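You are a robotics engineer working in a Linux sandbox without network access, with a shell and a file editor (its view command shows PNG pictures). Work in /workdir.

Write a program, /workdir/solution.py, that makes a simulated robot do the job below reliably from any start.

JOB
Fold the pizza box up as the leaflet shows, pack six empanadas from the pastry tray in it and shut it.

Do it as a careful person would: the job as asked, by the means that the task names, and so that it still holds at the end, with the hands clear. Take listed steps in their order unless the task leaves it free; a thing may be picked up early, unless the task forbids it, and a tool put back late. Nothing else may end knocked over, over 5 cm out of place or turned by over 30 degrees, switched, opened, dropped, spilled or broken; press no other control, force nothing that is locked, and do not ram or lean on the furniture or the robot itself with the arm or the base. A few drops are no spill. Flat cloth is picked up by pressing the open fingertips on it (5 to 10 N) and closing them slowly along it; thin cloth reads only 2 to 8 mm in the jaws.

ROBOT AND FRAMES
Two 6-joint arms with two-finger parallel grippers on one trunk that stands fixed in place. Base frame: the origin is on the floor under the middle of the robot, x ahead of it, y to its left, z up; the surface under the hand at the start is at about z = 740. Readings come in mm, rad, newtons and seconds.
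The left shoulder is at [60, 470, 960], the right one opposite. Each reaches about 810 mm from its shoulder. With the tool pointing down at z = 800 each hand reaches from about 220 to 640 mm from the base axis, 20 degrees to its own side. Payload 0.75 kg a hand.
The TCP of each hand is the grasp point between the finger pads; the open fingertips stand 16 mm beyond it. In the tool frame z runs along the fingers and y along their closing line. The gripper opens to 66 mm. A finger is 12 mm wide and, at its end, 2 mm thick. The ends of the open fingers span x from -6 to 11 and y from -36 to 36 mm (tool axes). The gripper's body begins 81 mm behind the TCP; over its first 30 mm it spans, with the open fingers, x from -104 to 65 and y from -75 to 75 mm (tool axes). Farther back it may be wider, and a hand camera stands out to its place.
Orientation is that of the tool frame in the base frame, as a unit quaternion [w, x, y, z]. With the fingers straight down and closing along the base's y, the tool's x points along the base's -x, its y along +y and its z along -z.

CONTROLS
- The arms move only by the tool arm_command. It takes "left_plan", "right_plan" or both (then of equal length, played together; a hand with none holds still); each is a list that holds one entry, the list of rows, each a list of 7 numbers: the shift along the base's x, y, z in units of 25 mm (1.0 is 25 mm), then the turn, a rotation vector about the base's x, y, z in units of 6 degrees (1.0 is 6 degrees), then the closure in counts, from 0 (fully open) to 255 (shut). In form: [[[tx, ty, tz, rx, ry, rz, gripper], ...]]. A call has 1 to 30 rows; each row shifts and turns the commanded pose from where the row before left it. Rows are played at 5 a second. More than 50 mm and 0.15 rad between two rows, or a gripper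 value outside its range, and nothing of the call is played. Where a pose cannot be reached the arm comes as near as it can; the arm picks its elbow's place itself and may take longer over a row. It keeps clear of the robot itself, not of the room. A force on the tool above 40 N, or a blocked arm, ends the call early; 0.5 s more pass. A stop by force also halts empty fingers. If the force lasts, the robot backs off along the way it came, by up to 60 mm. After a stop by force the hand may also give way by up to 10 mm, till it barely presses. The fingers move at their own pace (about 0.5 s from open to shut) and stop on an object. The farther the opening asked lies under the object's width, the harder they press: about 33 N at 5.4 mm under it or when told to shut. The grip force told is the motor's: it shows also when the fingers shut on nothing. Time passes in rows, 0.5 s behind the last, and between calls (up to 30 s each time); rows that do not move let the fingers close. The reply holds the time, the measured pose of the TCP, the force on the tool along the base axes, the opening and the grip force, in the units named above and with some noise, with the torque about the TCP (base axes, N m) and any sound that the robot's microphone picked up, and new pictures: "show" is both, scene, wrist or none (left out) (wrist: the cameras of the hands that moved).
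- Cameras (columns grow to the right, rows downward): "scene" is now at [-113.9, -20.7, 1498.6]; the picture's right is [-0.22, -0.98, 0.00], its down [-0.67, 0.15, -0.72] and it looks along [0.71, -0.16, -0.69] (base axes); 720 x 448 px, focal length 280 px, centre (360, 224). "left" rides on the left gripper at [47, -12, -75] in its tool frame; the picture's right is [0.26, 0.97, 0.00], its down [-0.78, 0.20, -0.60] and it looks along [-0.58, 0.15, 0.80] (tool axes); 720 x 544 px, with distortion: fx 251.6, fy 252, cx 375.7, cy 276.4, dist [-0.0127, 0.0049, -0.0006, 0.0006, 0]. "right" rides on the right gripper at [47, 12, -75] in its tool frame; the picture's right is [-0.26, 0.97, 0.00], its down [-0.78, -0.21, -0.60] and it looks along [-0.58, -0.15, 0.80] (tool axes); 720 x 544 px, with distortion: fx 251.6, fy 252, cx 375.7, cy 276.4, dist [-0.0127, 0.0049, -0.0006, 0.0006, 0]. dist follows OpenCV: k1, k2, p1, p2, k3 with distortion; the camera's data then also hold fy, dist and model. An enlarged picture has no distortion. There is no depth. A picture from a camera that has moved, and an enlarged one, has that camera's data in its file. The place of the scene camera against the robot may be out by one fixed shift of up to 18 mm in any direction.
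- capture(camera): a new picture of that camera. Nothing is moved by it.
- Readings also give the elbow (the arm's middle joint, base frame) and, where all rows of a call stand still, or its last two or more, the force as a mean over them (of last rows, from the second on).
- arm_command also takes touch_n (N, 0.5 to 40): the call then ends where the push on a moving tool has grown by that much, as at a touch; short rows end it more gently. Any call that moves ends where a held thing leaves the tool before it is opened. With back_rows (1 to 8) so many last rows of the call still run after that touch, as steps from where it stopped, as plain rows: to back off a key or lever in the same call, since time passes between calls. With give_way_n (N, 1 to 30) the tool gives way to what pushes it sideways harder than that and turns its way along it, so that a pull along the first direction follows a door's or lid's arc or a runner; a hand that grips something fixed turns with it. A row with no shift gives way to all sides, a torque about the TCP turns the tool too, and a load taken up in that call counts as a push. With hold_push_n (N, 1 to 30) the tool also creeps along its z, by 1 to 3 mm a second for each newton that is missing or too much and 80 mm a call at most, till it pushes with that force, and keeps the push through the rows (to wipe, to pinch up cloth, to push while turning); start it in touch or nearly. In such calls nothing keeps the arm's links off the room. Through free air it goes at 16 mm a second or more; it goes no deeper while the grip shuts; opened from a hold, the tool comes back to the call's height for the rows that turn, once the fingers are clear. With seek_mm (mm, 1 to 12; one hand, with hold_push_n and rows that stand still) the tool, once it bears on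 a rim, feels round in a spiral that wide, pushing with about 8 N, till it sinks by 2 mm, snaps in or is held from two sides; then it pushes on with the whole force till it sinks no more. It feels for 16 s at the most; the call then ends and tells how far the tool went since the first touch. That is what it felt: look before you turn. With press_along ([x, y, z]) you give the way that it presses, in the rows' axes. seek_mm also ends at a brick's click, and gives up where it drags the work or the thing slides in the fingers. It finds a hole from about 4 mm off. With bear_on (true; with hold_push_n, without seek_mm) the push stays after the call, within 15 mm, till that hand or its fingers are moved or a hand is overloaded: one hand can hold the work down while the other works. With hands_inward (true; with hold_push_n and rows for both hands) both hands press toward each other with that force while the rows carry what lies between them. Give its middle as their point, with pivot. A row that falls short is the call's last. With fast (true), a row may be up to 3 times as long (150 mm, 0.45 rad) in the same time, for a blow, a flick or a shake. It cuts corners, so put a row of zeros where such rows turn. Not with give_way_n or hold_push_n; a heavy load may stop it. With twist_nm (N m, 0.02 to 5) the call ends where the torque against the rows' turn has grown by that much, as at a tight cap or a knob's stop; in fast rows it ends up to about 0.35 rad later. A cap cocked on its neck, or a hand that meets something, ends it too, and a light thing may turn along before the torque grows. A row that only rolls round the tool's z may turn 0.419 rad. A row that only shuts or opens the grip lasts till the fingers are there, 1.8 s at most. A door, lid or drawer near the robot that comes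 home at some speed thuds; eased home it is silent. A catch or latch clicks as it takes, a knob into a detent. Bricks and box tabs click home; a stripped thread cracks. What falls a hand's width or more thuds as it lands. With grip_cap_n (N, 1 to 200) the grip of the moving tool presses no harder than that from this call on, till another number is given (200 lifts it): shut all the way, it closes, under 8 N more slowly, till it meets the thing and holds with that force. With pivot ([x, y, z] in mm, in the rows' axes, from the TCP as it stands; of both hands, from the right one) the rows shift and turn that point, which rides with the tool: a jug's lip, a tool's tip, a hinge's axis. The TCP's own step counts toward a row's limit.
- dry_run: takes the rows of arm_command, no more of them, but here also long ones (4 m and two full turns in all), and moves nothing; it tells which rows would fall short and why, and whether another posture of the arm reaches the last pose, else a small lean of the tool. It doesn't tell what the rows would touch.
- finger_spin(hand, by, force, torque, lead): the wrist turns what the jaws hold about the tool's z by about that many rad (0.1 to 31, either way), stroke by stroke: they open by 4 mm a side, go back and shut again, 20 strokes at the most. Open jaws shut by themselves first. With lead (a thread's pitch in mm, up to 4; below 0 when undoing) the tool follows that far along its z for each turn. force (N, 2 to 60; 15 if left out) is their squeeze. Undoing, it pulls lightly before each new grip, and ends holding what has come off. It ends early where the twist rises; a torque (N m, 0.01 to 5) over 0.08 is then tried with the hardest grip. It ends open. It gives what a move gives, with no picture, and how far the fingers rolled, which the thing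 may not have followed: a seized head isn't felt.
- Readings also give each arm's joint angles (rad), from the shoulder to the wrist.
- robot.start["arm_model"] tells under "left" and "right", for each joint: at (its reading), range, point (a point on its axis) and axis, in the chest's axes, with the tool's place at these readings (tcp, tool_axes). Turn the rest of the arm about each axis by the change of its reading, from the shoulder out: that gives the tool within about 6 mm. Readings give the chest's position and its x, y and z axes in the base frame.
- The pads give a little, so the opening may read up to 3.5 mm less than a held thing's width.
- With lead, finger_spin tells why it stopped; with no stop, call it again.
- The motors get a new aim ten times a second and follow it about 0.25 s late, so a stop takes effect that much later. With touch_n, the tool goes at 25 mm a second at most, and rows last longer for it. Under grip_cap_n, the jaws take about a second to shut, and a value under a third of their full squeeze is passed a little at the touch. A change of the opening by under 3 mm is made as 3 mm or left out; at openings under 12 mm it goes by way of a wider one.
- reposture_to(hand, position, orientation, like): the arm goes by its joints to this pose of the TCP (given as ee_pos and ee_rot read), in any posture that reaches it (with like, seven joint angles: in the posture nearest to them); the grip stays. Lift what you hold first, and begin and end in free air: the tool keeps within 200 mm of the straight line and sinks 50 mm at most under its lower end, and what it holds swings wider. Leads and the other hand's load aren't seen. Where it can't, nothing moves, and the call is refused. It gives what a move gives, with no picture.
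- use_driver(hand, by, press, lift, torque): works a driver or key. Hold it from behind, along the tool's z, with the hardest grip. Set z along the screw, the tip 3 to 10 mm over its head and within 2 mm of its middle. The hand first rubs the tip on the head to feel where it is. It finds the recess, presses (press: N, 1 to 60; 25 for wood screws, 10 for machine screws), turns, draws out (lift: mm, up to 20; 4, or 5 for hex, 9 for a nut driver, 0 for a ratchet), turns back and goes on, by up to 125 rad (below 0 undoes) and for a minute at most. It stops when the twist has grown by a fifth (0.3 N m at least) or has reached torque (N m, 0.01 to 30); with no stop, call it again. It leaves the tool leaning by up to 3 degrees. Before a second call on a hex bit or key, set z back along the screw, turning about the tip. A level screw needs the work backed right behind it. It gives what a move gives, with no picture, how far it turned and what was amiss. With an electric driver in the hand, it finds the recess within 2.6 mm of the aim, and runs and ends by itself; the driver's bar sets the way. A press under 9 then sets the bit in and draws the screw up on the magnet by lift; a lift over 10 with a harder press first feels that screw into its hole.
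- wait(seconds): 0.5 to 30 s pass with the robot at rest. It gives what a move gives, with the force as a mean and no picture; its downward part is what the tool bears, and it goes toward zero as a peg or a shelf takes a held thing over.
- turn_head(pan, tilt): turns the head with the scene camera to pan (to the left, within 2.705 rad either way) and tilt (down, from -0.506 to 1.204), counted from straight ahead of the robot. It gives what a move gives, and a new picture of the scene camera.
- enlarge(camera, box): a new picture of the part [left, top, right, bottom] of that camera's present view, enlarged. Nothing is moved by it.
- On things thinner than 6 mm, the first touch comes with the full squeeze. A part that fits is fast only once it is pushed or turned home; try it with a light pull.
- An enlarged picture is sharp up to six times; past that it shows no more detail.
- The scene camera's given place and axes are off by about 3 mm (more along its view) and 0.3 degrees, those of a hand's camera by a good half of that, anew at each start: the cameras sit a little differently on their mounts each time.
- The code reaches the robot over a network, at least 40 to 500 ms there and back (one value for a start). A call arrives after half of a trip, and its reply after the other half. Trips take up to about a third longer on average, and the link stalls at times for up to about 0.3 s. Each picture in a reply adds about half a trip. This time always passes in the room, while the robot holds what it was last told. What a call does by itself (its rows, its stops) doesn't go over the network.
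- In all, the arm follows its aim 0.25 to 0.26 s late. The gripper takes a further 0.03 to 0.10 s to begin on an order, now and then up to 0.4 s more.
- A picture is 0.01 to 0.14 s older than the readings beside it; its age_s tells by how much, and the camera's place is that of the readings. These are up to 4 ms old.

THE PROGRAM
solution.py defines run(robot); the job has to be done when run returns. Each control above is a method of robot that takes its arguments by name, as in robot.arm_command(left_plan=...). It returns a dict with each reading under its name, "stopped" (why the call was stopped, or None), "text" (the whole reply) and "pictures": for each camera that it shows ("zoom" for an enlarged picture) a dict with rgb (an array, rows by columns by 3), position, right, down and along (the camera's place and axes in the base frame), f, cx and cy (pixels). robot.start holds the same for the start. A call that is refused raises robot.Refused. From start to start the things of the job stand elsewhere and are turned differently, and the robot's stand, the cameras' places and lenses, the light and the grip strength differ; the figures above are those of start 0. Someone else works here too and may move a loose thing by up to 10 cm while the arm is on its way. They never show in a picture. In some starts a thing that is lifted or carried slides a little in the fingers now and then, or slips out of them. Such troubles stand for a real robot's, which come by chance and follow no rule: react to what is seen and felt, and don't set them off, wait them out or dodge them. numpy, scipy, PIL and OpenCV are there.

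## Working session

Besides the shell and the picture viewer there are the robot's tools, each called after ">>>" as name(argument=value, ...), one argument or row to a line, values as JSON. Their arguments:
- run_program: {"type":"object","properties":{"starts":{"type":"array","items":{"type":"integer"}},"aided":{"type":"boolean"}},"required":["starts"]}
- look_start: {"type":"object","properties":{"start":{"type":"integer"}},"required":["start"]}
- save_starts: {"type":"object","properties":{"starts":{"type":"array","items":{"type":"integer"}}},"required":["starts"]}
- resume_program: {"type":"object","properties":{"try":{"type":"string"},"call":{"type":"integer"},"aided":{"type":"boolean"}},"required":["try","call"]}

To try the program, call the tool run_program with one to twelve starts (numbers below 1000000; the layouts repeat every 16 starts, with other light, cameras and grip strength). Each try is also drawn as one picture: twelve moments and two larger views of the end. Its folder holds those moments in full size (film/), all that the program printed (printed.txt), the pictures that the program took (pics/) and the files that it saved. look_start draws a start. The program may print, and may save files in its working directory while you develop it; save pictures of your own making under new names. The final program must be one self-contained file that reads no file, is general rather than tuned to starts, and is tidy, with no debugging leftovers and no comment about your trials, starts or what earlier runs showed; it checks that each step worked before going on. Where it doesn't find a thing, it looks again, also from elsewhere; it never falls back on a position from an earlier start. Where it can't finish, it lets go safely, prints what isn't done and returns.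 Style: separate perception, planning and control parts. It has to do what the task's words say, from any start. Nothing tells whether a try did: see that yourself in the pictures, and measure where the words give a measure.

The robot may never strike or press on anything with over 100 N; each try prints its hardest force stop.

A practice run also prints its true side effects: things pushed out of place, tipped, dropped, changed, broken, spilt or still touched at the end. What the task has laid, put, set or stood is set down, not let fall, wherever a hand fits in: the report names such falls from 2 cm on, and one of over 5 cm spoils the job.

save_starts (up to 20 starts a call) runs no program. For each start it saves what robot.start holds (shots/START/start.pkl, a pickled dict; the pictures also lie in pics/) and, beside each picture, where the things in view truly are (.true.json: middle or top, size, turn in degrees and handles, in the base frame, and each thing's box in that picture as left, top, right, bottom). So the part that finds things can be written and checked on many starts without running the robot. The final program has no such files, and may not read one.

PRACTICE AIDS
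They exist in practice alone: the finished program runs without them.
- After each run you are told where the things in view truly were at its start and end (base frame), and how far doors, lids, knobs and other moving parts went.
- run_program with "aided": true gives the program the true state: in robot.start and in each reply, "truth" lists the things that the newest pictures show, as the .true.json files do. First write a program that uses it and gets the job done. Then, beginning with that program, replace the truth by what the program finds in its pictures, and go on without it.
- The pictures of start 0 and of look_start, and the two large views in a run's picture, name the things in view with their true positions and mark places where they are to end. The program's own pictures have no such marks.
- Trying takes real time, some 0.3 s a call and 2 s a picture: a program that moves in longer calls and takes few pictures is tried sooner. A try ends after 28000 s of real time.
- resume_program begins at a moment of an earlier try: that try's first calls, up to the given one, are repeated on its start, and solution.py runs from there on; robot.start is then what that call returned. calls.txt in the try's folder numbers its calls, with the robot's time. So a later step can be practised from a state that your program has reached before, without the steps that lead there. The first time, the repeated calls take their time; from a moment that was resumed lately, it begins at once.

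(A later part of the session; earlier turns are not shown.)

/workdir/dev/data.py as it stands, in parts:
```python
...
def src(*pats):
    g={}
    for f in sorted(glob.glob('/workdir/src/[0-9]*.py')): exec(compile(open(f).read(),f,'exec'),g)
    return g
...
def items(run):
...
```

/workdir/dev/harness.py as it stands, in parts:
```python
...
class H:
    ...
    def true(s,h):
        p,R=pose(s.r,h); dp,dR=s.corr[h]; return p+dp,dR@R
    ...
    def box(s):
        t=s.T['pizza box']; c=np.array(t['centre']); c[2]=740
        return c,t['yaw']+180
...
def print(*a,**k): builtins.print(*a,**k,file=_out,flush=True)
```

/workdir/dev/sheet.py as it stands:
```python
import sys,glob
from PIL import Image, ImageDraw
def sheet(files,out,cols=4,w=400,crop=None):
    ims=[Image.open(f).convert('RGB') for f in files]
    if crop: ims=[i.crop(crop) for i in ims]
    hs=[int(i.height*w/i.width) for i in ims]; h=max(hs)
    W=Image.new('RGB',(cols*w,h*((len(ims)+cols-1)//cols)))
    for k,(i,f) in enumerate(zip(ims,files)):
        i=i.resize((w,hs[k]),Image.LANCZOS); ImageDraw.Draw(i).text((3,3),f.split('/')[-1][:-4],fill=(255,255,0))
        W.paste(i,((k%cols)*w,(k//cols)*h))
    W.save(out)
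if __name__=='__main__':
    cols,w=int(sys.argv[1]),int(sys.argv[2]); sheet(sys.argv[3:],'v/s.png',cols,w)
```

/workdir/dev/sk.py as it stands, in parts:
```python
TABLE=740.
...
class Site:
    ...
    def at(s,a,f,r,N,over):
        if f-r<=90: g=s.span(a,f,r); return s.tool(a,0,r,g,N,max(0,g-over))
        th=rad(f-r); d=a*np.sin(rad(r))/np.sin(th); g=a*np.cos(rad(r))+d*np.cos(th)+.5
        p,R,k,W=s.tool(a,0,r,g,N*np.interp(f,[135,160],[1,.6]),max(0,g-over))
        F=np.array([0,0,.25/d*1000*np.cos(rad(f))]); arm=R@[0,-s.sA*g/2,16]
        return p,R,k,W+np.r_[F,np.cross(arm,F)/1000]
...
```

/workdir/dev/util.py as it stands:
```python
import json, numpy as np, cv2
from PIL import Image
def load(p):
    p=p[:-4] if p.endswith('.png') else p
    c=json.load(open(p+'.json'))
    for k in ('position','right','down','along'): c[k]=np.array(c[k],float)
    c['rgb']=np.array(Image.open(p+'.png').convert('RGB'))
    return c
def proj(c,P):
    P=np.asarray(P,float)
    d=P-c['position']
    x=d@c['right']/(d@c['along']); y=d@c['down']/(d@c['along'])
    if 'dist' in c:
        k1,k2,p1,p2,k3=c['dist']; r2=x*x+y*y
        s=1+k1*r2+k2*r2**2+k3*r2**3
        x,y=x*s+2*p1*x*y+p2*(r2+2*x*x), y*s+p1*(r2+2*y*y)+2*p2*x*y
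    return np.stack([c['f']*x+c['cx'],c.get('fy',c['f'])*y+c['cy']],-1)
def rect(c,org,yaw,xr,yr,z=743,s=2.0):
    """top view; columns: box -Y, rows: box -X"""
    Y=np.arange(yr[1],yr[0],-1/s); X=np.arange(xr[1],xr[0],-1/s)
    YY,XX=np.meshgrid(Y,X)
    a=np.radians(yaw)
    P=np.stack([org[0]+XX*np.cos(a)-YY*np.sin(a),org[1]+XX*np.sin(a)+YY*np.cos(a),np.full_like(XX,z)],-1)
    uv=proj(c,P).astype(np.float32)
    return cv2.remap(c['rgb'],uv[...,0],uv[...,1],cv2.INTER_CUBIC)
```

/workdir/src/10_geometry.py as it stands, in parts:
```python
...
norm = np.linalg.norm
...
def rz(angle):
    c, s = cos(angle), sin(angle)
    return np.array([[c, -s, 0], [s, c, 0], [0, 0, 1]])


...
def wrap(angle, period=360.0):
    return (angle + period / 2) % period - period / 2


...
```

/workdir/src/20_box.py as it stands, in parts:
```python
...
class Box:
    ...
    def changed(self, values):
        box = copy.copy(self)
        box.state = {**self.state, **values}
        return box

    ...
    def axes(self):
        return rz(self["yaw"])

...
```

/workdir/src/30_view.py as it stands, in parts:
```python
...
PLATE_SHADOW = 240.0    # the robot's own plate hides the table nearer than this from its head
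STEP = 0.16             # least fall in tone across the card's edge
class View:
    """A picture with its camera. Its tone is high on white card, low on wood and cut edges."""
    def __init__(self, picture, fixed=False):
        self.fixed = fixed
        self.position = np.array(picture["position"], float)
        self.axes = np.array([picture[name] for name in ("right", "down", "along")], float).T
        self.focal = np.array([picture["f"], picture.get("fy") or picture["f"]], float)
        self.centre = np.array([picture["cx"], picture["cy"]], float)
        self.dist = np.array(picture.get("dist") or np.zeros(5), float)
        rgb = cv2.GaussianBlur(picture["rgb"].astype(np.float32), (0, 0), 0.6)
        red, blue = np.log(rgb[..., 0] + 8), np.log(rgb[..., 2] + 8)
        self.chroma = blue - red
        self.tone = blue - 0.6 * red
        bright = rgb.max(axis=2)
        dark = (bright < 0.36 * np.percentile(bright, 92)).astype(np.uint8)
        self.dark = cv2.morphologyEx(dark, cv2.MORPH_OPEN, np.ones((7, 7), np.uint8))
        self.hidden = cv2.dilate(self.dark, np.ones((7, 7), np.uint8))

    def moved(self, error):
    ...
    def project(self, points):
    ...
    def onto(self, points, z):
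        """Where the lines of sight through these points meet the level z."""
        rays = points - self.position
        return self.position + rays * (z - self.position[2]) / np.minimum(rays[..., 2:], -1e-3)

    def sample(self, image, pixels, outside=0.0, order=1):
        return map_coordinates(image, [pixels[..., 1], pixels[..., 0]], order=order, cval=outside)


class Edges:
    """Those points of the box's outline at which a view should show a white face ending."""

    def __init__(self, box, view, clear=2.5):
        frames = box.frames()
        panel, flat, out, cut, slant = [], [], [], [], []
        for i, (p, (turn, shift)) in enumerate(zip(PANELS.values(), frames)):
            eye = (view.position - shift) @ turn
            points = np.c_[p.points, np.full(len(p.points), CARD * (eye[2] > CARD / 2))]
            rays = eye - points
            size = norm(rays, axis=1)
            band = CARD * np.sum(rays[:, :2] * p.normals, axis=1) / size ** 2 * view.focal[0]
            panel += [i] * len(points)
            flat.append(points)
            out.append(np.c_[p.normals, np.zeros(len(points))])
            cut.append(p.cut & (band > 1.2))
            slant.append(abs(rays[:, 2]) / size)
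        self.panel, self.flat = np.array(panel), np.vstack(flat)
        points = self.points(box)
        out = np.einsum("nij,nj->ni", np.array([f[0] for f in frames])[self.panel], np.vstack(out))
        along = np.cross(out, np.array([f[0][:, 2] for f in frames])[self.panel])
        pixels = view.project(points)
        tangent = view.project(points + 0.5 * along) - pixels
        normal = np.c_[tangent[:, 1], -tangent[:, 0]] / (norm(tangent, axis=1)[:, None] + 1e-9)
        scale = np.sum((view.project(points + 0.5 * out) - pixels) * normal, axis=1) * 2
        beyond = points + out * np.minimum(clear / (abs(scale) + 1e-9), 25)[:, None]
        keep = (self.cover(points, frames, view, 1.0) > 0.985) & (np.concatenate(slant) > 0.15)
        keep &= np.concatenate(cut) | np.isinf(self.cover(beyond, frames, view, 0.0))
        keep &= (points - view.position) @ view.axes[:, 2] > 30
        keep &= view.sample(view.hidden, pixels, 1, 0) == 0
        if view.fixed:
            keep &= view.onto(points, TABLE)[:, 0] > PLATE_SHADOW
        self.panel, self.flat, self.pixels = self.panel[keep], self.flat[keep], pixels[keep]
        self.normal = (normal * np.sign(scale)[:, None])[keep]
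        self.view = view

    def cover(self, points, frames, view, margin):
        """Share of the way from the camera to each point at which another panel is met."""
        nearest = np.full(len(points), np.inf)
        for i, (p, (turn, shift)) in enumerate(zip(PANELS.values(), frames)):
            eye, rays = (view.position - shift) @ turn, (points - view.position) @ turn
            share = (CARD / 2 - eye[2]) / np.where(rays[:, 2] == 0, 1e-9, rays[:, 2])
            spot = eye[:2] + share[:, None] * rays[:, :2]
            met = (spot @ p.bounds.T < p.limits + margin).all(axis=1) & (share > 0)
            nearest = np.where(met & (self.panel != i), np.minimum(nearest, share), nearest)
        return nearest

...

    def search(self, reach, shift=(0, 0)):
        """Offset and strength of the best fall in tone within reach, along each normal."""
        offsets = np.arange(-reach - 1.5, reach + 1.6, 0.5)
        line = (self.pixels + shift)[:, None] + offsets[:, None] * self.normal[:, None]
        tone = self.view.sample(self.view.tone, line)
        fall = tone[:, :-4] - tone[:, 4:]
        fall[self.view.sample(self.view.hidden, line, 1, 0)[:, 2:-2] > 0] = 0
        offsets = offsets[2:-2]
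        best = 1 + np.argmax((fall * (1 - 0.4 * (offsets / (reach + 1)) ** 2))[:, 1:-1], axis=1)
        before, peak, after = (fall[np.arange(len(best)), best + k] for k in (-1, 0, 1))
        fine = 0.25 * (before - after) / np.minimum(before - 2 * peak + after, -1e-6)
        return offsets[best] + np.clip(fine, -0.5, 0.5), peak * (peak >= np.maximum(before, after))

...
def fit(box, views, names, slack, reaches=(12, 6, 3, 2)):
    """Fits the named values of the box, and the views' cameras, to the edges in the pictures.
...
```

View /workdir/v/s.png

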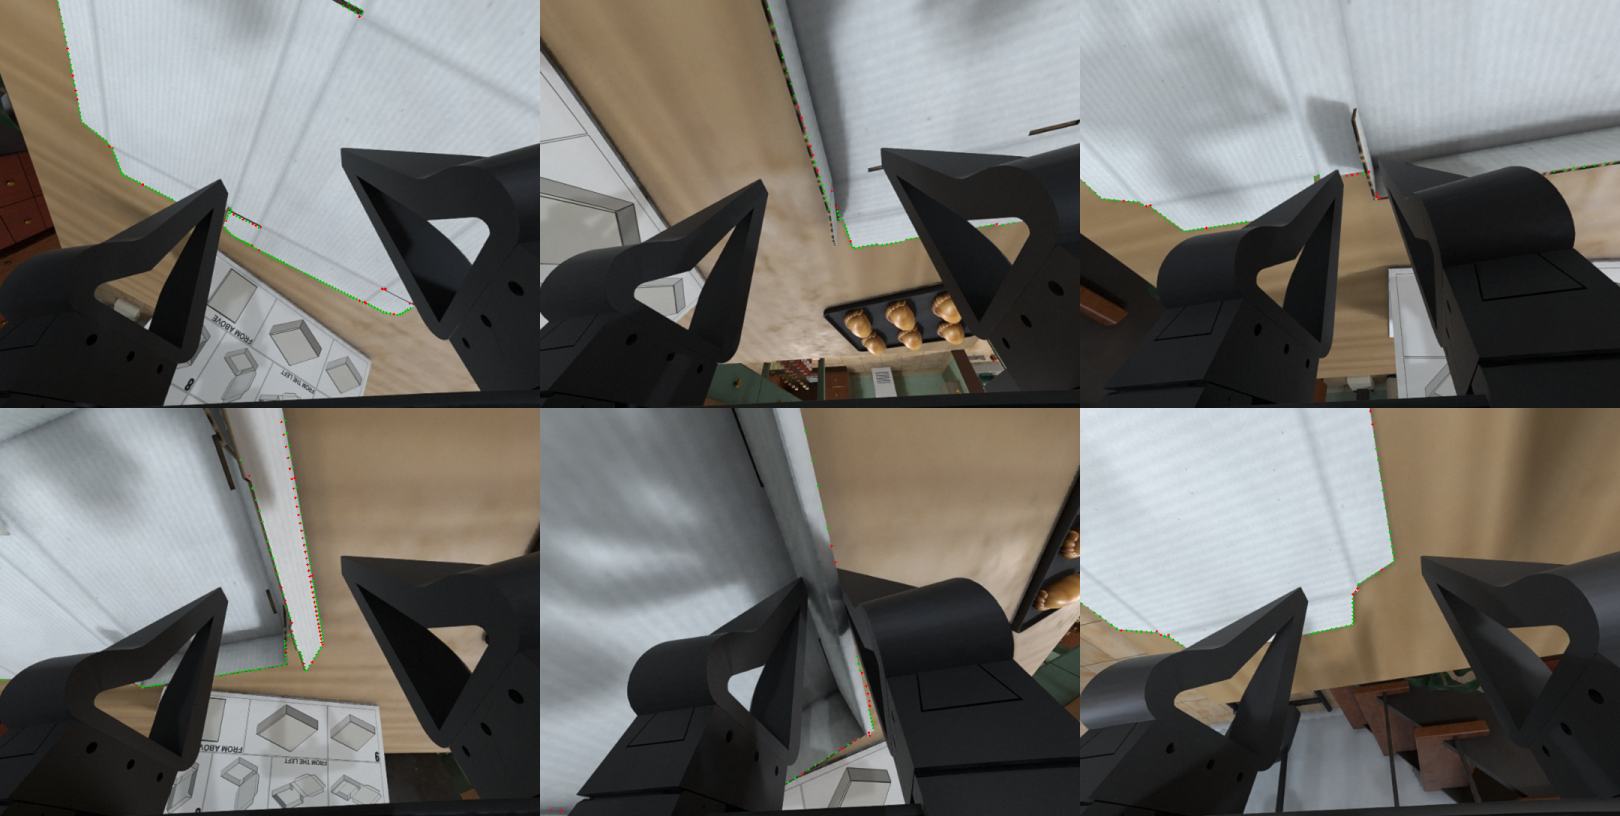

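```bash
cd /workdir; ls runs/036_start3/pics | grep -c scene.png; ls runs/036_start3/pics/*scene.png | awk 'NR%45==5' | head -6 > /tmp/l; cat /tmp/l; python3 dev/sheet.py 3 530 $(cat /tmp/l); ls runs/*/pics/*zoom*.png | head -3; cat dev/flat.py | sed -n 1,65p; grep -h "time_s\|real" runs/036_start3/printed.txt | head; tail -2 runs/036_start3/calls.txt
```

```text
52
runs/036_start3/pics/023_scene.png
runs/036_start3/pics/315_scene.png
runs/002_start0/pics/002_zoom.png
runs/002_start0/pics/003_zoom.png
runs/002_start0/pics/004_zoom.png
from util import *
from base import *
from scipy.ndimage import map_coordinates
from scipy.optimize import least_squares
# half outline (X>0), from front to back
HALF=[(0,214.5),(55,214.5),(57,217.4),(86,217.4),(88,214.3),(121.7,214.3),(124.4,167.5),(124.4,161),(128.7,161),(128.7,111.6),(130.5,108),(130.5,167.9),(164.2,167.9),(174.1,147.7),(174.1,108),(176,108),(176,-108),(174.1,-108),(174.1,-144.4),(164.2,-163.2),(130.6,-163.2),(130.6,-108),(127.6,-111.6),(127.6,-161),(123,-161),(123,-167),(132,-173),(147,-185.5),(162.3,-210),(162.3,-353),(123,-367.5),(123,-374),(116.5,-374),(105,-415.2),(0,-415.2)]
SLOT=[(53,102.5),(53,107),(90,107),(90,102.5)]
def segs(HALF=HALF,SLOT=SLOT):
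    S=[]
    H=np.array(HALF,float); Q=np.array(SLOT+SLOT[:1],float)
    for P,sg,off in ((H,1,0),(Q,-1,100)):
        for i in range(len(P)-1):
            a,b=P[i],P[i+1]; t=(b-a)/np.linalg.norm(b-a); n=sg*np.array([-t[1],t[0]])
            for m in (1,-1): S.append((off+i,a*[m,1],b*[m,1],n*[m,1]))
    return S
def samples(S,step=4):
    P=[];N=[];I=[]
    for i,a,b,n in S:
        L=np.linalg.norm(b-a)
        if L<8: continue
        for t in np.linspace(2/L,1-2/L,max(2,int(L/step))): P.append(a+t*(b-a));N.append(n);I.append((i,t))
    P=np.c_[P,np.full(len(P),3.)];N=np.c_[N,np.zeros(len(N))]
    return P,N,np.array(I)
def moved(c,x):
    d=dict(c); R=mat(x[3:6]); d['position']=c['position']+x[:3]
    for k in ('right','down','along'): d[k]=R@c[k]
    return d
def darkmask(rgb):
    g=rgb.max(2); m=(g<85).astype(np.uint8)
    m=cv2.morphologyEx(m,cv2.MORPH_OPEN,np.ones((9,9),np.uint8))
    return cv2.dilate(m,np.ones((9,9),np.uint8))>0
def fit(c,org,yaw,S=None,ranges=(30,20,10,5,3,3),x=None):
    P,N,I=samples(S or segs()); Rb=rz(rad(yaw)); Pw=P@Rb.T+[org[0],org[1],740]; Nw=N@Rb.T
    rgb=c['rgb'].astype(float); B=rgb[...,2]; h,w=B.shape; mask=darkmask(c['rgb'])
    x=np.zeros(6) if x is None else x
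    for rg in ranges:
        d=moved(c,x); u=proj(d,Pw); T=np.cross(Nw,[0,0,1]); t=proj(d,Pw+T*.5)-u; t/=np.linalg.norm(t,axis=1)[:,None]
        n=np.c_[t[:,1],-t[:,0]]; sc=np.sum((proj(d,Pw+Nw)-u)*n,1); n*=np.sign(sc)[:,None]; sc=abs(sc)
        ok=((Pw-d['position'])@d['along']>20)&(u[:,0]>3)&(u[:,0]<w-4)&(u[:,1]>3)&(u[:,1]<h-4)
        inner=(I[:,0]>=100)|np.isin(I[:,0],[8,10,20,22])
        if rg>10: ok&=~inner
        s=np.arange(-rg-1,rg+1.01,.5); q=u[:,None]+s[None,:,None]*n[:,None]
        pr=map_coordinates(B,[q[...,1],q[...,0]],order=1,mode='nearest'); mk=map_coordinates(mask.astype(float),[q[...,1],q[...,0]],order=0,cval=1)
        g=pr[:,:-2]-pr[:,2:]; g[mk[:,1:-1]>0]=0; ss=s[1:-1]
        k=np.argmax(g[:,1:-1],1)+1; r=np.arange(len(k)); g0,g1,g2=g[r,k-1],g[r,k],g[r,k+1]
        off=ss[k]+.5*.5*(g0-g2)/np.minimum(g0-2*g1+g2,-1e-6); ok&=(g1>18)&(g0>0)&(g2>0)
        tgt=u+off[:,None]*n
        f=lambda x:np.r_[np.sum((proj(moved(c,x),Pw[ok])-tgt[ok])*n[ok],1),x[:3]/30,x[3:]/0.2]
        x=least_squares(f,x,loss='cauchy',f_scale=max(.5,rg/6),x_scale=[1,1,1,.005,.005,.005]).x
    res=-f(x)[:-6]
    return x,res,I[ok],sc[ok],tgt[ok]
if __name__=='__main__':
    import glob,sys
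    log=pickle.load(open('runs/003_start0/log.pkl','rb'))[28:]
    fs=sorted(glob.glob('runs/003_start0/pics/*right.png'))[1:]
    al=[]
    for f,(k,r,_) in zip(fs,log):
        c=load(f); x,res,I,sc,t=fit(c,(444.9,-273),21.24)
        p,R=pose(r,'right'); dp=c['position']+x[:3]+mat(x[3:])@(p-c['position'])-p
        print(f[-13:],'dTCP',dp,'drot',deg(x[3:]),'tool',deg(R.T@x[3:]),len(res),round(np.median(abs(res)),2),qof(r,'right'))
        al.append(np.c_[I,res/sc,sc])
    al=np.vstack(al)
    for i in np.unique(al[:,0]):
        a=al[(al[:,0]==i)&(al[:,3]>.6)]
        if len(a)>4: print(int(i),len(a),np.median(a[a[:,1]<.5,2]).round(2),np.median(a[a[:,1]>=.5,2]).round(2),end=' | ')
287 567.7 s arm_command
288 567.8 s capture
```

View /workdir/v/s.png

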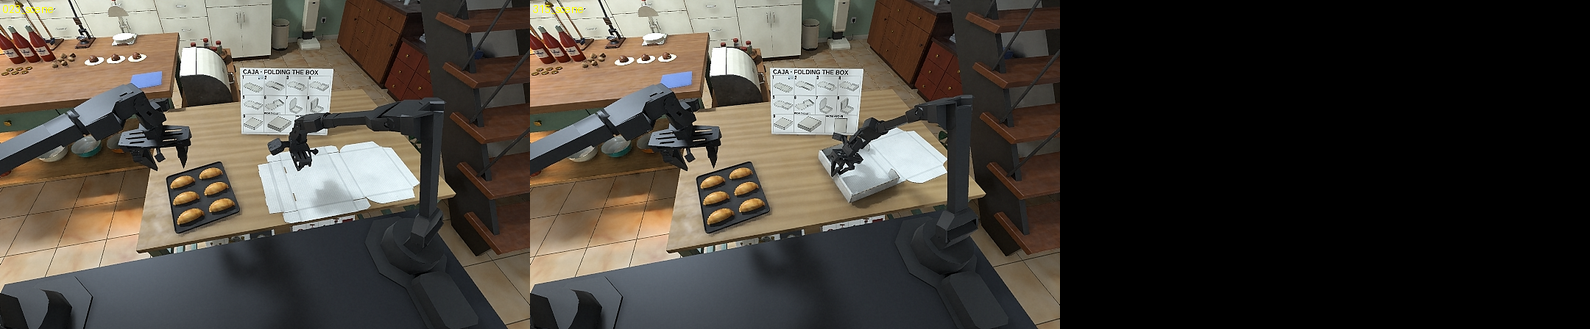

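```bash
cd /workdir; python3 - <<'E'
s=open('src/30_view.py').read()
a=s.index('class Edges:'); b=s.index('    def cover(')
s=s[:a]+'''class Edges:
    """Those points of the box's outline at which a view should show a white face ending."""

    def __init__(self, box, view, clear=2.5):
        frames = box.frames()
        panel, flat, out, cut, slant = [], [], [], [], []
        for i, (p, (turn, shift)) in enumerate(zip(PANELS.values(), frames)):
            eye = (view.position - shift) @ turn
            points = np.c_[p.points, np.full(len(p.points), CARD * (eye[2] > CARD / 2))]
            rays = eye - points
            size = norm(rays, axis=1)
            band = CARD * np.sum(rays[:, :2] * p.normals, axis=1) / size ** 2 * view.focal[0]
            panel += [i] * len(points)
            flat.append(points)
            out.append(p.normals @ turn[:, :2].T)
            cut.append(p.cut & (band > 1.2))
            slant.append(abs(rays[:, 2]) / size)
        self.view, self.panel, self.flat = view, np.array(panel), np.vstack(flat)
        points, out = self.points(box), np.vstack(out)
        along = np.cross(out, np.array([turn[:, 2] for turn, _ in frames])[self.panel])
        pixels = view.project(points)
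        normal, scale = outward(view.project, points, along, out)
        beyond = points + out * np.minimum(clear / scale, 25)[:, None]
        keep = (self.cover(points, frames, view, 1.0) > 0.985) & (np.concatenate(slant) > 0.15)
        keep &= np.concatenate(cut) | np.isinf(self.cover(beyond, frames, view, 0.0))
        keep &= (points - view.position) @ view.axes[:, 2] > 30
        self.unmasked = points[keep], along[keep], out[keep]
        keep &= view.shows(points)
        self.panel, self.flat = self.panel[keep], self.flat[keep]
        self.pixels, self.normal = pixels[keep], normal[keep]

'''+s[b:]
s=s.replace('''    def sample(self, image''','''    def shows(self, points):
        """Which points lie in the picture, clear of the robot's dark parts."""
        clear = self.sample(self.hidden, self.project(points), 1, 0) == 0
        clear &= (points - self.position) @ self.axes[:, 2] > 30
        return clear & (self.onto(points, TABLE)[..., 0] > PLATE_SHADOW) if self.fixed else clear

    def sample(self, image''')
s=s.replace('''class Edges:''','''def outward(mapping, points, along, out):
    """Outward normals of edges in a plane image of them, and how that image scales across them."""
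    spot = mapping(points)
    tangent = mapping(points + 0.5 * along) - spot
    normal = np.c_[tangent[:, 1], -tangent[:, 0]] / (norm(tangent, axis=1)[:, None] + 1e-9)
    scale = 2 * np.sum((mapping(points + 0.5 * out) - spot) * normal, axis=1)
    return normal * np.sign(scale)[:, None], abs(scale) + 1e-9


def table_grid(centre, half, pitch, z):
    """Level grid of points; rows run along y and columns along x."""
    steps = pitch * np.arange(-int(half / pitch), int(half / pitch) + 1)
    x, y = np.meshgrid(centre[0] + steps, centre[1] + steps)
    return np.stack([x, y, np.full(x.shape, z)], axis=-1)


class Edges:''')
s=s.replace('def search(self, reach, shift=(0, 0)):','def search(self, reach):').replace('(self.pixels + shift)[:, None]','self.pixels[:, None]')
s+='''

def slide(box, view, radius, turn, pitch=4.0):
    """The box, slid and turned over the table to where its outline best meets the view's edges."""
    level, size = TABLE + CARD, 480.0
    grid = table_grid(box.origin, size + radius, pitch, level)
    tone = view.sample(view.tone, view.project(grid))
    valid = cv2.erode(view.shows(grid).astype(np.uint8), np.ones((3, 3), np.uint8))
    fall = -np.dstack(np.gradient(tone)[::-1]) * valid[..., None]
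    fall = cv2.GaussianBlur(fall / (norm(fall, axis=2, keepdims=True) + STEP), (0, 0), 1.2)
    cells = int(size / pitch)
    best = (-np.inf, box)
    for change in np.arange(-turn, turn + 0.1, 2.0):
        trial = box.changed({"yaw": wrap(box["yaw"] + change)})
        points, along, out = Edges(trial, view).unmasked
        normal, _ = outward(lambda p: view.onto(p, level)[:, :2], points, along, out)
        cell = np.round((view.onto(points, level) - box.origin)[:, :2] / pitch).astype(int)
        inside = (abs(cell) <= cells).all(axis=1)
        stencil = np.zeros((2 * cells + 1, 2 * cells + 1, 2), np.float32)
        np.add.at(stencil, tuple((cell[inside] + cells).T[::-1]), normal[inside])
        match = cv2.matchTemplate(fall.astype(np.float32), stencil, cv2.TM_CCORR)
        row, column = np.unravel_index(np.argmax(match), match.shape)
        if match[row, column] > best[0]:
            x, y, _ = grid[row + cells, column + cells]
            best = (match[row, column], trial.changed({"x": x, "y": y}))
    return best[1]


def evidence(box, views, reach=2.5):
    """Edge points that the views bear out, less a share of those that they should and do not."""
    return sum(np.sum(Edges(box, view).support(reach) - 0.35) for view in views)


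def likeliest(box, views, choices):
    """The box with that one of the choices of values which the views bear out best."""
    return max((box.changed(values) for values in choices), key=lambda b: evidence(b, views))


def agreement(box, view):
    """Share of the box's edges in sight that the view shows; 0 where too few are in sight."""
    support = Edges(box, view).support()
    return support.mean() if len(support) >= 25 else 0.0
'''
open('src/30_view.py','w').write(s)
E
cat > dev/t2.py <<'E'
from data import *
globals().update({k:v for k,v in src().items() if not k.startswith('__')})
import time
POSE={0:(444.9,-273,21.24),1:(455.4,-302.7,0),2:(301.7,-254.7,4.1),3:(447.1,-328.2,2.2),4:(472.5,-325.5,11.1),5:(396.7,-354.2,-0.2),6:(402.4,-372.3,1.8),7:(409,-211.1,-7.8),8:(360.7,-352.7,1.9),9:(373.3,-313.8,-8.1),10:(466,-323.2,16.6),11:(484.3,-329.8,-3.5),12:(319.9,-305.3,9.2),13:(311,-311.3,3.7),14:(383.2,-276.4,-6.8),15:(367.9,-259.5,-12.3)}
if __name__=='__main__':
  for i in range(16):
    st=pickle.load(open(f'/workdir/shots/{i}/start.pkl','rb')); v=View(st['pictures']['scene'],True); t=time.time()
    b=slide(Box(420,-300,0),v,300,180); t1=time.time()-t
    b2,_=fit(b,[v],['x','y','yaw'],[None],(4,3,2)); 
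    print(i,np.round([b[k] for k in ('x','y','yaw')],1),np.round(np.array([b2[k] for k in ('x','y','yaw')])-POSE[i],1),agreement(b2,v).round(2),round(t1,1))
E
cd dev; python3 t2.py
```

```text
0 [ 448. -280.   22.] [ 2.7 -5.  -0.2] 0.82 2.0
1 [ 444. -296.    0.] [-12.    5.9  -0.2] 0.89 2.0
2 [ 296. -256.    4.] [-6.9 -3.5  0.4] 0.8 2.1
3 [ 452. -312.    2.] [ 3.1 16.4  0.1] 0.84 2.1
4 [ 464. -332.   12.] [-6.2 -5.3  0.3] 0.87 2.1
5 [ 404. -368.    0.] [  9.4 -11.   -0.1] 0.81 2.1
6 [ 416. -368.    2.] [12.4  3.5 -0.1] 0.92 2.0
7 [ 424. -208.   -8.] [13.1  3.7  0.6] 0.8 2.0
8 [ 376. -356.    2.] [14.8 -3.   0.4] 0.83 2.0
9 [ 384. -304.   -8.] [12.5  8.6 -0.2] 0.87 2.0
10 [ 488. -320.   16.] [19.1  2.   0.2] 0.82 2.0
11 [ 476. -328.   -2.] [-6.5  3.4  0.7] 0.79 2.1
12 [ 316. -292.   10.] [-1.9 12.6  0.7] 0.83 2.1
13 [ 328. -328.    4.] [ 15.1 -19.6   0.7] 0.68 2.1
14 [ 396. -264.   -6.] [12.2 10.9  0.4] 0.85 2.1
15 [ 372. -248.  -12.] [4.8 9.6 0. ] 0.9 2.1
```

```bash
cd /workdir; cat > dev/t3.py <<'E'
from t2 import *
ims=[]
for i in range(16):
    st=pickle.load(open(f'/workdir/shots/{i}/start.pkl','rb')); c=st['pictures']['scene']; v=View(c,True)
    g=table_grid((450,-130),450,2.5,750)[::-1,::-1].transpose(1,0,2); u=v.project(g).astype(np.float32)
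    ims.append(cv2.remap(c['rgb'],u[...,0],u[...,1],cv2.INTER_LINEAR)[40:-60,:,::-1])
cv2.imwrite('/workdir/v/s.png',np.vstack([np.hstack(ims[k:k+4]) for k in range(0,16,4)]))
E
cd dev; python3 t3.py
```

```text
(no output)
```

View /workdir/v/s.png

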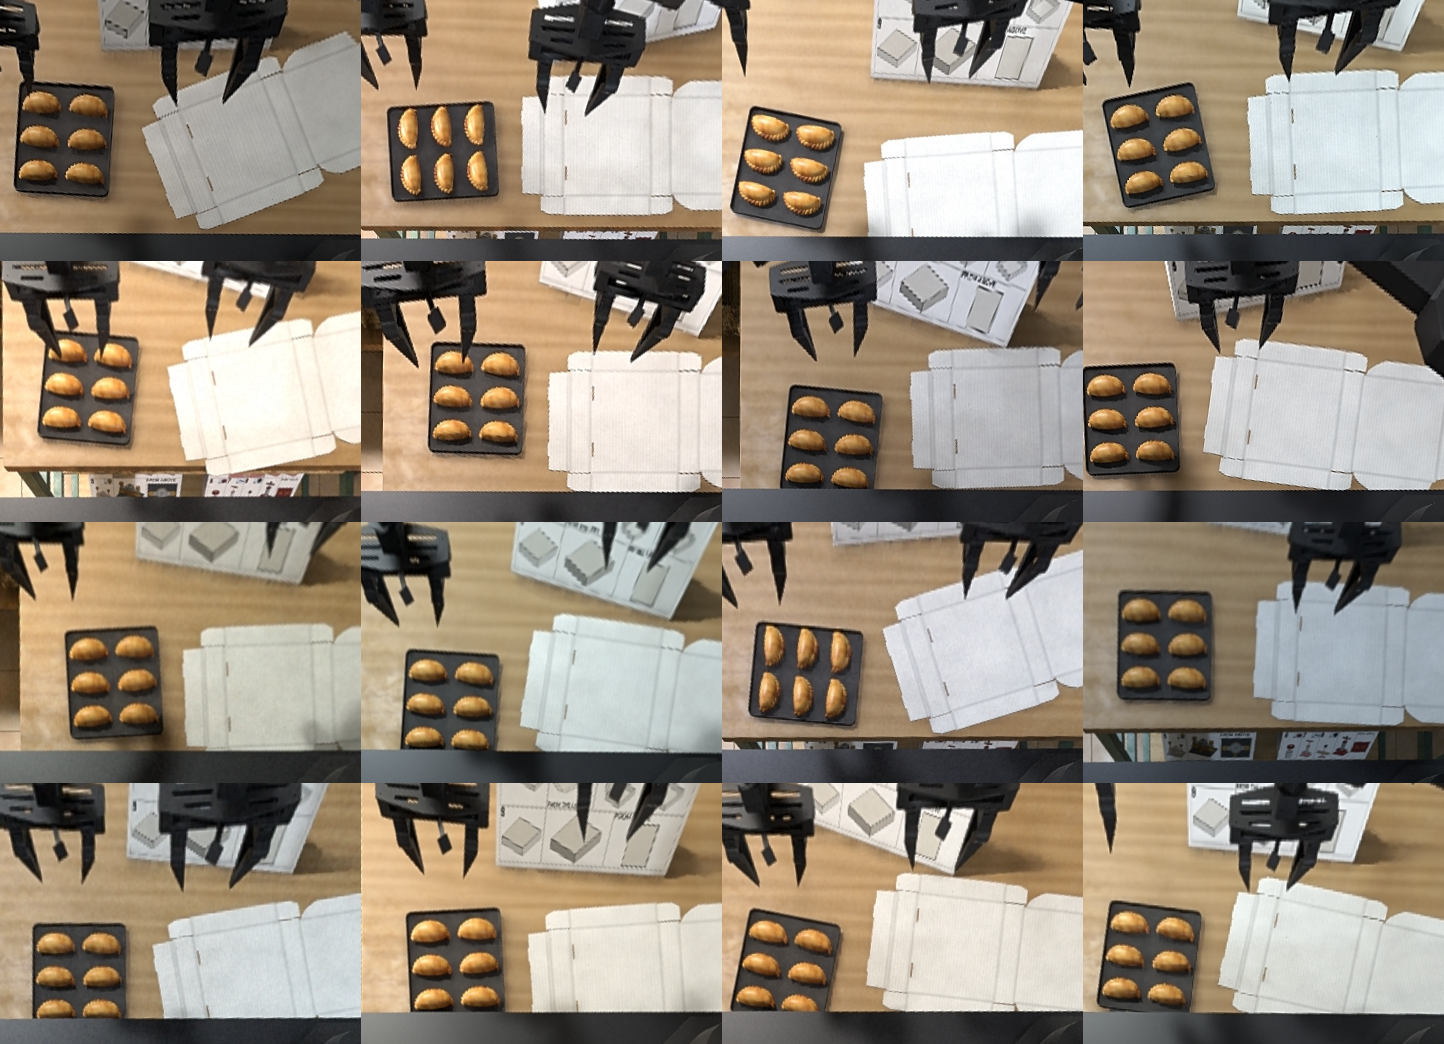

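```bash
cd /workdir; cat > dev/t4.py <<'E'
from t2 import *
for i in range(16):
    st=pickle.load(open(f'/workdir/shots/{i}/start.pkl','rb')); out=[i]
    T={}
    for f in glob.glob(f'/workdir/shots/{i}/*.true.json')+glob.glob(f'/workdir/shots/{i}/pics/*.true.json'):
        T[f.split('_')[-1].split('.')[0].split('/')[-1]]=json.load(open(f))
    if i==0: print(T.keys(),[t for t in (T['scene'] if isinstance(T['scene'],list) else T['scene']['things']) if t['name'] in('empanada','pastry tray')][:2])
    for cam in ('scene','left'):
        v=View(st['pictures'][cam],cam=='scene'); L=T[cam] if isinstance(T[cam],list) else T[cam]['things']
        E=[t for t in L if t['name']=='empanada']; b=Box(*POSE[i])
        if not E: continue
        P=np.vstack([table_grid(t['centre'],9,3,765).reshape(-1,3) for t in E]); P=P[v.shows(P)|(cam=='scene')]
        e=v.sample(v.chroma,v.project(P))
        W=table_grid((480,-130),230,8,740).reshape(-1,3); W=W[v.shows(W)]; w=v.sample(v.chroma,v.project(W))
        if len(e)<20: continue
        hi=w[w>np.percentile(w,80)]
        out+=[cam,'emp',np.percentile(e,[10,50,90]).round(2),'all',np.percentile(w,[10,25,95]).round(2)]
    print(*out)
E
cd dev; python3 t4.py; ls ../runs/04[7-9]*/pics ../runs/05*/pics | grep -c right.png
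```

```text
dict_keys(['scene', 'right', 'left']) [{'name': 'empanada', 'centre': [450.0, 221.0, 758.0], 'size': [95.0, 47.0, 29.0], 'yaw': -95.0, 'tilt': 0, 'foot_top_z': [744.0, 773.0], 'box': [230, 278, 262, 292]}, {'name': 'empanada', 'centre': [360.0, 110.0, 758.0], 'size': [95.0, 47.0, 29.0], 'yaw': -96.0, 'tilt': 0, 'foot_top_z': [744.0, 773.0], 'box': [267, 296, 300, 311]}]
42Traceback (most recent call last):
  File "/workdir/dev/t4.py", line 9, in <module>
    v=View(st['pictures'][cam],cam=='scene'); L=T[cam] if isinstance(T[cam],list) else T[cam]['things']
  File "/workdir/src/30_view.py", line 18, in __init__
    self.dist = np.array(picture.get("dist") or np.zeros(5), float)
                         ^^^^^^^^^^^^^^^^^^^^^^^^^^^^^^^^^^
ValueError: The truth value of an array with more than one element is ambiguous. Use a.any() or a.all()
```

```bash
cd /workdir; sed -i 's/np.array(picture.get("dist") or np.zeros(5), float)/np.array(picture.get("dist", np.zeros(5)), float)/; s/picture.get("fy") or picture\["f"\]/picture.get("fy", picture["f"])/' src/30_view.py; cd dev; python3 t4.py | tail -n +2; python3 - <<'E'
import pickle
st=pickle.load(open('/workdir/shots/0/start.pkl','rb')); print(st.keys()); print({k:(v if k!='rgb' else v.shape) for k,v in st['pictures']['scene'].items()})
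E
cat ../runs/002_start0/pics/002_zoom.json; python3 -c "
from PIL import Image; print(Image.open('/workdir/runs/002_start0/pics/002_zoom.png').size)"
```

```text
0 scene emp [-0.96 -0.87 -0.71] all [-0.51 -0.48 -0.03] left emp [-1.11 -0.91 -0.62] all [-0.64 -0.6  -0.07]
1 scene emp [-1.01 -0.85 -0.55] all [-0.5  -0.48 -0.03] left emp [-0.96 -0.82 -0.57] all [-0.51 -0.47  0.03]
2 scene emp [-0.8  -0.56 -0.36] all [-0.43 -0.4   0.01] left emp [-1.21 -1.05 -0.81] all [-0.54 -0.5  -0.02]
3 scene emp [-1.02 -0.9  -0.79] all [-0.39 -0.36  0.08] left emp [-1.01 -0.94 -0.84] all [-0.42 -0.39  0.1 ]
4 scene emp [-0.67 -0.54 -0.35] all [-0.58 -0.54 -0.02] left emp [-1.1  -0.98 -0.76] all [-0.5  -0.46  0.02]
5 scene emp [-0.92 -0.82 -0.6 ] all [-0.56 -0.51 -0.06] left emp [-1.07 -0.95 -0.88] all [-0.83 -0.56 -0.08]
6 scene emp [-1.02 -0.84 -0.75] all [-0.44 -0.41  0.04] left emp [-1.13 -1.04 -0.9 ] all [-0.51 -0.47  0.01]
7 scene emp [-0.99 -0.87 -0.69] all [-0.45 -0.39  0.02] left emp [-1.01 -0.84 -0.58] all [-0.51 -0.48  0.03]
8 scene emp [-1.06 -0.91 -0.81] all [-0.56 -0.53 -0.06] left emp [-1.1  -0.97 -0.86] all [-0.99 -0.54 -0.01]
9 scene emp [-1.05 -0.88 -0.74] all [-0.4  -0.38  0.05] left emp [-1.05 -0.91 -0.75] all [-0.5  -0.46  0.03]
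10 scene emp [-1.08 -0.91 -0.76] all [-0.42 -0.39  0.04] left emp [-1.13 -0.98 -0.76] all [-0.44 -0.4   0.07]
11 scene emp [-0.79 -0.63 -0.44] all [-0.35 -0.32  0.13]
12 scene emp [-1.02 -0.88 -0.72] all [-0.44 -0.42  0.04] left emp [-1.04 -0.81 -0.56] all [-0.53 -0.49  0.01]
13 scene emp [-0.97 -0.87 -0.64] all [-0.55 -0.51 -0.08] left emp [-1.24 -1.06 -0.85] all [-0.64 -0.6  -0.11]
14 scene emp [-1.11 -1.   -0.81] all [-0.53 -0.5  -0.06] left emp [-1.1  -0.98 -0.86] all [-0.46 -0.42  0.06]
15 scene emp [-0.95 -0.86 -0.69] all [-0.45 -0.42  0.01] left emp [-1.02 -0.87 -0.66] all [-0.56 -0.52 -0.03]
dict_keys(['stopped', 'text', 'time_s', 'left_ee_pos', 'left_ee_rot', 'left_force', 'left_ft_torque', 'left_finger_gap', 'left_finger_force', 'left_joint angles', 'left_elbow', 'right_ee_pos', 'right_ee_rot', 'right_force', 'right_ft_torque', 'right_finger_gap', 'right_finger_force', 'right_joint angles', 'right_elbow', 'chest position', 'chest axes', 'head pan, tilt', 'pictures', 'arm_model'])
{'position': array([-113.9,  -20.7, 1498.6]), 'right': array([-0.2169, -0.9762,  0.    ]), 'down': array([-0.6739,  0.1497, -0.7235]), 'along': array([ 0.7063, -0.1569, -0.6903]), 'f': 279.5, 'cx': 360.0, 'cy': 224.0, 'age_s': 0.031, 'rgb': (448, 720, 3)}
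{"position": [-113.9, -20.7, 1498.6], "right": [-0.2169, -0.9762, 0.0], "down": [-0.6739, 0.1498, -0.7235], "along": [0.7063, -0.1569, -0.6903], "f": 1192.4, "cx": 466.7, "cy": 401.1, "age_s": 0.042}(720, 448)
```

```bash
cd /workdir; python3 - <<'E'
s=open('src/30_view.py').read()
s=s.replace('''        bright = rgb.max(axis=2)
        dark = (bright < 0.36 * np.percentile(bright, 92)).astype(np.uint8)
        self.dark = cv2.morphologyEx(dark, cv2.MORPH_OPEN, np.ones((7, 7), np.uint8))
        self.hidden = cv2.dilate(self.dark, np.ones((7, 7), np.uint8))
''','''        self.bright = rgb.max(axis=2) / np.percentile(rgb.max(axis=2), 92)
        square = np.ones((7, 7), np.uint8)
        dark = cv2.morphologyEx((self.bright < 0.36).astype(np.uint8), cv2.MORPH_OPEN, square)
        self.hidden = cv2.dilate(dark, square)
''')
open('src/30_view.py','w').write(s)
E
cat > src/40_things.py <<'E'
WARM = -0.24            # chroma under which a pixel is wood or pastry, not card, tray or robot


class Empanada:
    """Middle, direction of the long axis and size of an empanada, as seen from above."""

    def __init__(self, centre, yaw, length=95.0, width=47.0):
        self.centre, self.yaw, self.length, self.width = np.array(centre), yaw, length, width


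def patches(mask, grid, trim):
    """Outlines (x, y) of the patches of a mask over a table grid, less parts thinner than trim."""
    pitch = grid[0, 1, 0] - grid[0, 0, 0]
    disc = cv2.getStructuringElement(cv2.MORPH_ELLIPSE, (int(trim / pitch) | 1,) * 2)
    mask = cv2.morphologyEx(mask.astype(np.uint8), cv2.MORPH_OPEN, disc)
    outlines, links = cv2.findContours(mask, cv2.RETR_CCOMP, cv2.CHAIN_APPROX_NONE)
    return [(grid[0, 0, :2] + pitch * outline[:, 0]).astype(np.float32)
            for i, outline in enumerate(outlines) if links[0, i, 3] < 0]


def find_empanadas(view, centre, half):
    """Empanadas in a square of the table, whether they lie on the tray, on card or on wood."""
    grid = table_grid(centre, half, 1.5, TABLE + 14)
    pixels = view.project(grid)
    chroma = view.sample(view.chroma, pixels)
    lit = view.sample(view.bright, pixels) > 0.25
    found = []
    for limit in (WARM, -0.45, -0.6, -0.7, -0.8):
        mask = binary_fill_holes((chroma < limit) & lit) if limit < WARM else (chroma < limit) & lit
        for outline in patches(mask, grid, 13):
            hull = cv2.convexHull(outline)
            m = cv2.moments(hull)
            if not 1700 < m["m00"] < 6000 or cv2.contourArea(outline) < 0.8 * m["m00"]:
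                continue
            yaw = np.degrees(np.arctan2(2 * m["mu11"], m["mu20"] - m["mu02"])) / 2
            axes = rz(yaw)[:2, :2]
            low, high = (outline @ axes).min(axis=0), (outline @ axes).max(axis=0)
            length, width = high - low
            middle = np.array([*axes @ (low + high) / 2, TABLE + 18])
            deep = np.percentile(view.sample(view.chroma, view.project(
                np.c_[0.75 * outline + 0.25 * middle[:2], np.full(len(outline), TABLE + 14)])), 25)
            if (72 < length < 118 and 26 < width < min(68, length / 1.4) and deep < -0.62
                    and all(norm(middle - other.centre) > 30 for other in found)):
                found.append(Empanada(middle, yaw, length, width))
    return found


def find_tray(view):
    """Outline (x, y) of the dark, oblong patch with the most empanadas on it, or None."""
    grid = table_grid((480, 100), 450, 3.0, TABLE + 8)
    pixels = view.project(grid)
    dark = (view.sample(view.bright, pixels, 1) < 0.55) & (view.sample(view.chroma, pixels) > WARM)
    dark &= grid[..., 0] > PLATE_SHADOW
    empanadas = find_empanadas(view, (480, 100), 450)
    best = (0, None)
    for outline in patches(dark, grid, 4):
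        corners = cv2.boxPoints(cv2.minAreaRect(outline))
        count = sum(cv2.pointPolygonTest(corners, tuple(e.centre[:2]), False) > 0 for e in empanadas)
        if 30000 < cv2.contourArea(corners) < 85000 and count > best[0]:
            best = (count, corners)
    return best[1]


def find_room(view, box):
    """How far from the robot the table is free of white things such as the leaflet's stand."""
    grid = table_grid((700, -280), 330, 3.0, TABLE)
    pixels = view.project(grid)
    white = (view.sample(view.bright, pixels) > 0.6) & (view.sample(view.chroma, pixels) > WARM)
    white = white.astype(np.uint8)
    for outline in box.outlines():
        cells = np.round((view.onto(outline, TABLE) - grid[0, 0])[:, :2] / 3.0).astype(np.int32)
        cv2.polylines(cv2.fillPoly(white, [cells], 0), [cells], True, 0, 5)
    return min([outline[:, 0].min() for outline in patches(white, grid, 15)
                if cv2.contourArea(outline) > 2500], default=np.inf)


def warm_share(view, centre, axes, half):
    """Share of a small level oblong in which the view shows pastry against card."""
    spots = np.array(list(itertools.product(*(np.linspace(-h, h, 7) for h in half), [0])))
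    return np.mean(view.sample(view.chroma, view.project(centre + spots @ axes.T)) < WARM)
E
sed -i 's/from scipy.ndimage import map_coordinates/from scipy.ndimage import binary_fill_holes, map_coordinates/' src/10_geometry.py
cat > dev/t5.py <<'E'
from t2 import *
for i in range(16):
    st=pickle.load(open(f'/workdir/shots/{i}/start.pkl','rb')); v=View(st['pictures']['scene'],True)
    f=[f for f in glob.glob(f'/workdir/shots/{i}/*.true.json')+glob.glob(f'/workdir/shots/{i}/pics/*.true.json') if 'scene' in f][0]; L=json.load(open(f)); L=L if isinstance(L,list) else L['things']
    b=Box(*POSE[i]); _,(v,)=fit(b,[v],[],[(15,.3)],(10,6,3,2)); t=time.time()
    E=find_empanadas(v,(480,100),450); T=[t for t in L if t['name']=='empanada']; err=[]
    for e in E:
        k=min(T,key=lambda t:norm(t['centre']-e.centre)); err.append([*(e.centre-k['centre'])[:2],wrap(e.yaw-k['yaw'],180),e.length,e.width])
    err=np.array(err); tr=find_tray(v)
    print(i,len(E),len(T),'mean',err.mean(0).round(),'max',abs(err).max(0)[:3].round(),'tray',None if tr is None else (tr.mean(0).round(),tr[:,1].min().round(),round(cv2.contourArea(tr))),'room',find_room(v,b),round(time.time()-t,1))
E
cd dev; python3 t5.py
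```

```text
0 7 6 mean [ 48.  33. -12. 100.  57.] max [316. 245.  79.] tray (array([444., 161.], dtype=float32), np.float32(37.0), 63099) room 679.0 0.2
1 8 6 mean [ 50.  83.  -3. 106.  51.] max [350. 336.  14.] tray (array([433., 109.], dtype=float32), np.float32(-29.0), 60102) room 724.0 0.2
2 8 6 mean [27. 54. -1. 96. 56.] max [183. 278.  29.] tray (array([386., 161.], dtype=float32), np.float32(15.0), 66066) room 598.0 0.2
3 7 6 mean [-3. 27. -6. 96. 53.] max [ 26. 201.  42.] tray (array([431., 111.], dtype=float32), np.float32(-34.0), 67888) room 676.0 0.2
4 7 6 mean [  1.  26.  -7. 100.  57.] max [  3. 204.  37.] tray None room 772.0 0.2
5 7 6 mean [  8.  59. -11.  99.  56.] max [ 40. 424.  76.] tray None room 616.0 0.2
6 6 6 mean [  3.  -2.   0. 100.  53.] max [4. 3. 2.] tray (array([355.,  42.], dtype=float32), np.float32(-86.0), 53468) room 592.0 0.2
7 6 6 mean [  3.  -1.  -1. 100.  54.] max [3. 3. 2.] tray (array([392., 196.], dtype=float32), np.float32(72.0), 66139) room 724.0 0.2
8 7 6 mean [  0.  36.  -7. 102.  61.] max [ 11. 253.  50.] tray (array([385.,  38.], dtype=float32), np.float32(-81.0), 58708) room 646.0 0.2
9 7 6 mean [40. 44. -0. 96. 52.] max [264. 320.   5.] tray (array([352.,  88.], dtype=float32), np.float32(-37.0), 51829) room 556.0 0.2
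10 8 6 mean [ 87.  65. -15. 102.  54.] max [420. 294.  88.] tray (array([399., 107.], dtype=float32), np.float32(-39.0), 65321) room 730.0 0.2
11 7 6 mean [28. 43. -0. 97. 54.] max [189. 314.   2.] tray (array([499., 110.], dtype=float32), np.float32(-13.0), 67833) room 781.0 0.2
12 6 6 mean [  4.  -2.  -0. 102.  54.] max [6. 3. 1.] tray (array([346., 109.], dtype=float32), np.float32(-8.0), 48438) room 586.0 0.2
13 9 6 mean [50. 64. -4. 96. 53.] max [465. 304.  77.] tray (array([353.,  89.], dtype=float32), np.float32(-29.0), 51909) room 565.0 0.2
14 10 6 mean [ 84. 112. -12.  96.  53.] max [365. 339.  71.] tray (array([347., 147.], dtype=float32), np.float32(15.0), 48903) room 574.0 0.2
15 7 6 mean [11. 26. -6. 99. 56.] max [ 57. 193.  38.] tray (array([357., 146.], dtype=float32), np.float32(16.0), 59299) room 610.0 0.2
```

```bash
cd /workdir; cat > dev/t6.py <<'E'
from t2 import *
ims=[]
for i in (9,13,14):
    st=pickle.load(open(f'/workdir/shots/{i}/start.pkl','rb')); c=st['pictures']['scene']; v=View(c,True)
    b=Box(*POSE[i]); _,(v,)=fit(b,[v],[],[(15,.3)],(10,6,3,2))
    g=table_grid((600,-280),330,1.5,740)[::-1,::-1].transpose(1,0,2); u=v.project(g).astype(np.float32)
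    im=np.ascontiguousarray(cv2.remap(c['rgb'],u[...,0],u[...,1],cv2.INTER_LINEAR)[...,::-1]); r=find_room(v,b); k=int(np.argmin(abs(g[:,0,0]-r))); im[k]=(0,0,255); ims.append(im[80:340])
    f=[f for f in glob.glob(f'/workdir/shots/{i}/*.true.json')+glob.glob(f'/workdir/shots/{i}/pics/*.true.json') if 'scene' in f][0]; L=json.load(open(f)); L=L if isinstance(L,list) else L['things']
    print([t for t in L if 'leaflet' in t['name']],[t['name'] for t in L if 'pizza' not in t['name'] and 'empan' not in t['name']])
cv2.imwrite('/workdir/v/s.png',np.hstack(ims))
E
cd dev; python3 t6.py
```

```text
[] ['pastry tray']
[{'name': 'pizza box leaflet', 'centre': [670.0, -224.0, 873.0], 'size': [420.0, 193.0, 265.0], 'yaw': -94.0, 'tilt': 0, 'foot_top_z': [740.0, 1005.0], 'box': [199, 0, 377, 122]}] ['pastry tray']
[] ['pastry tray']
```

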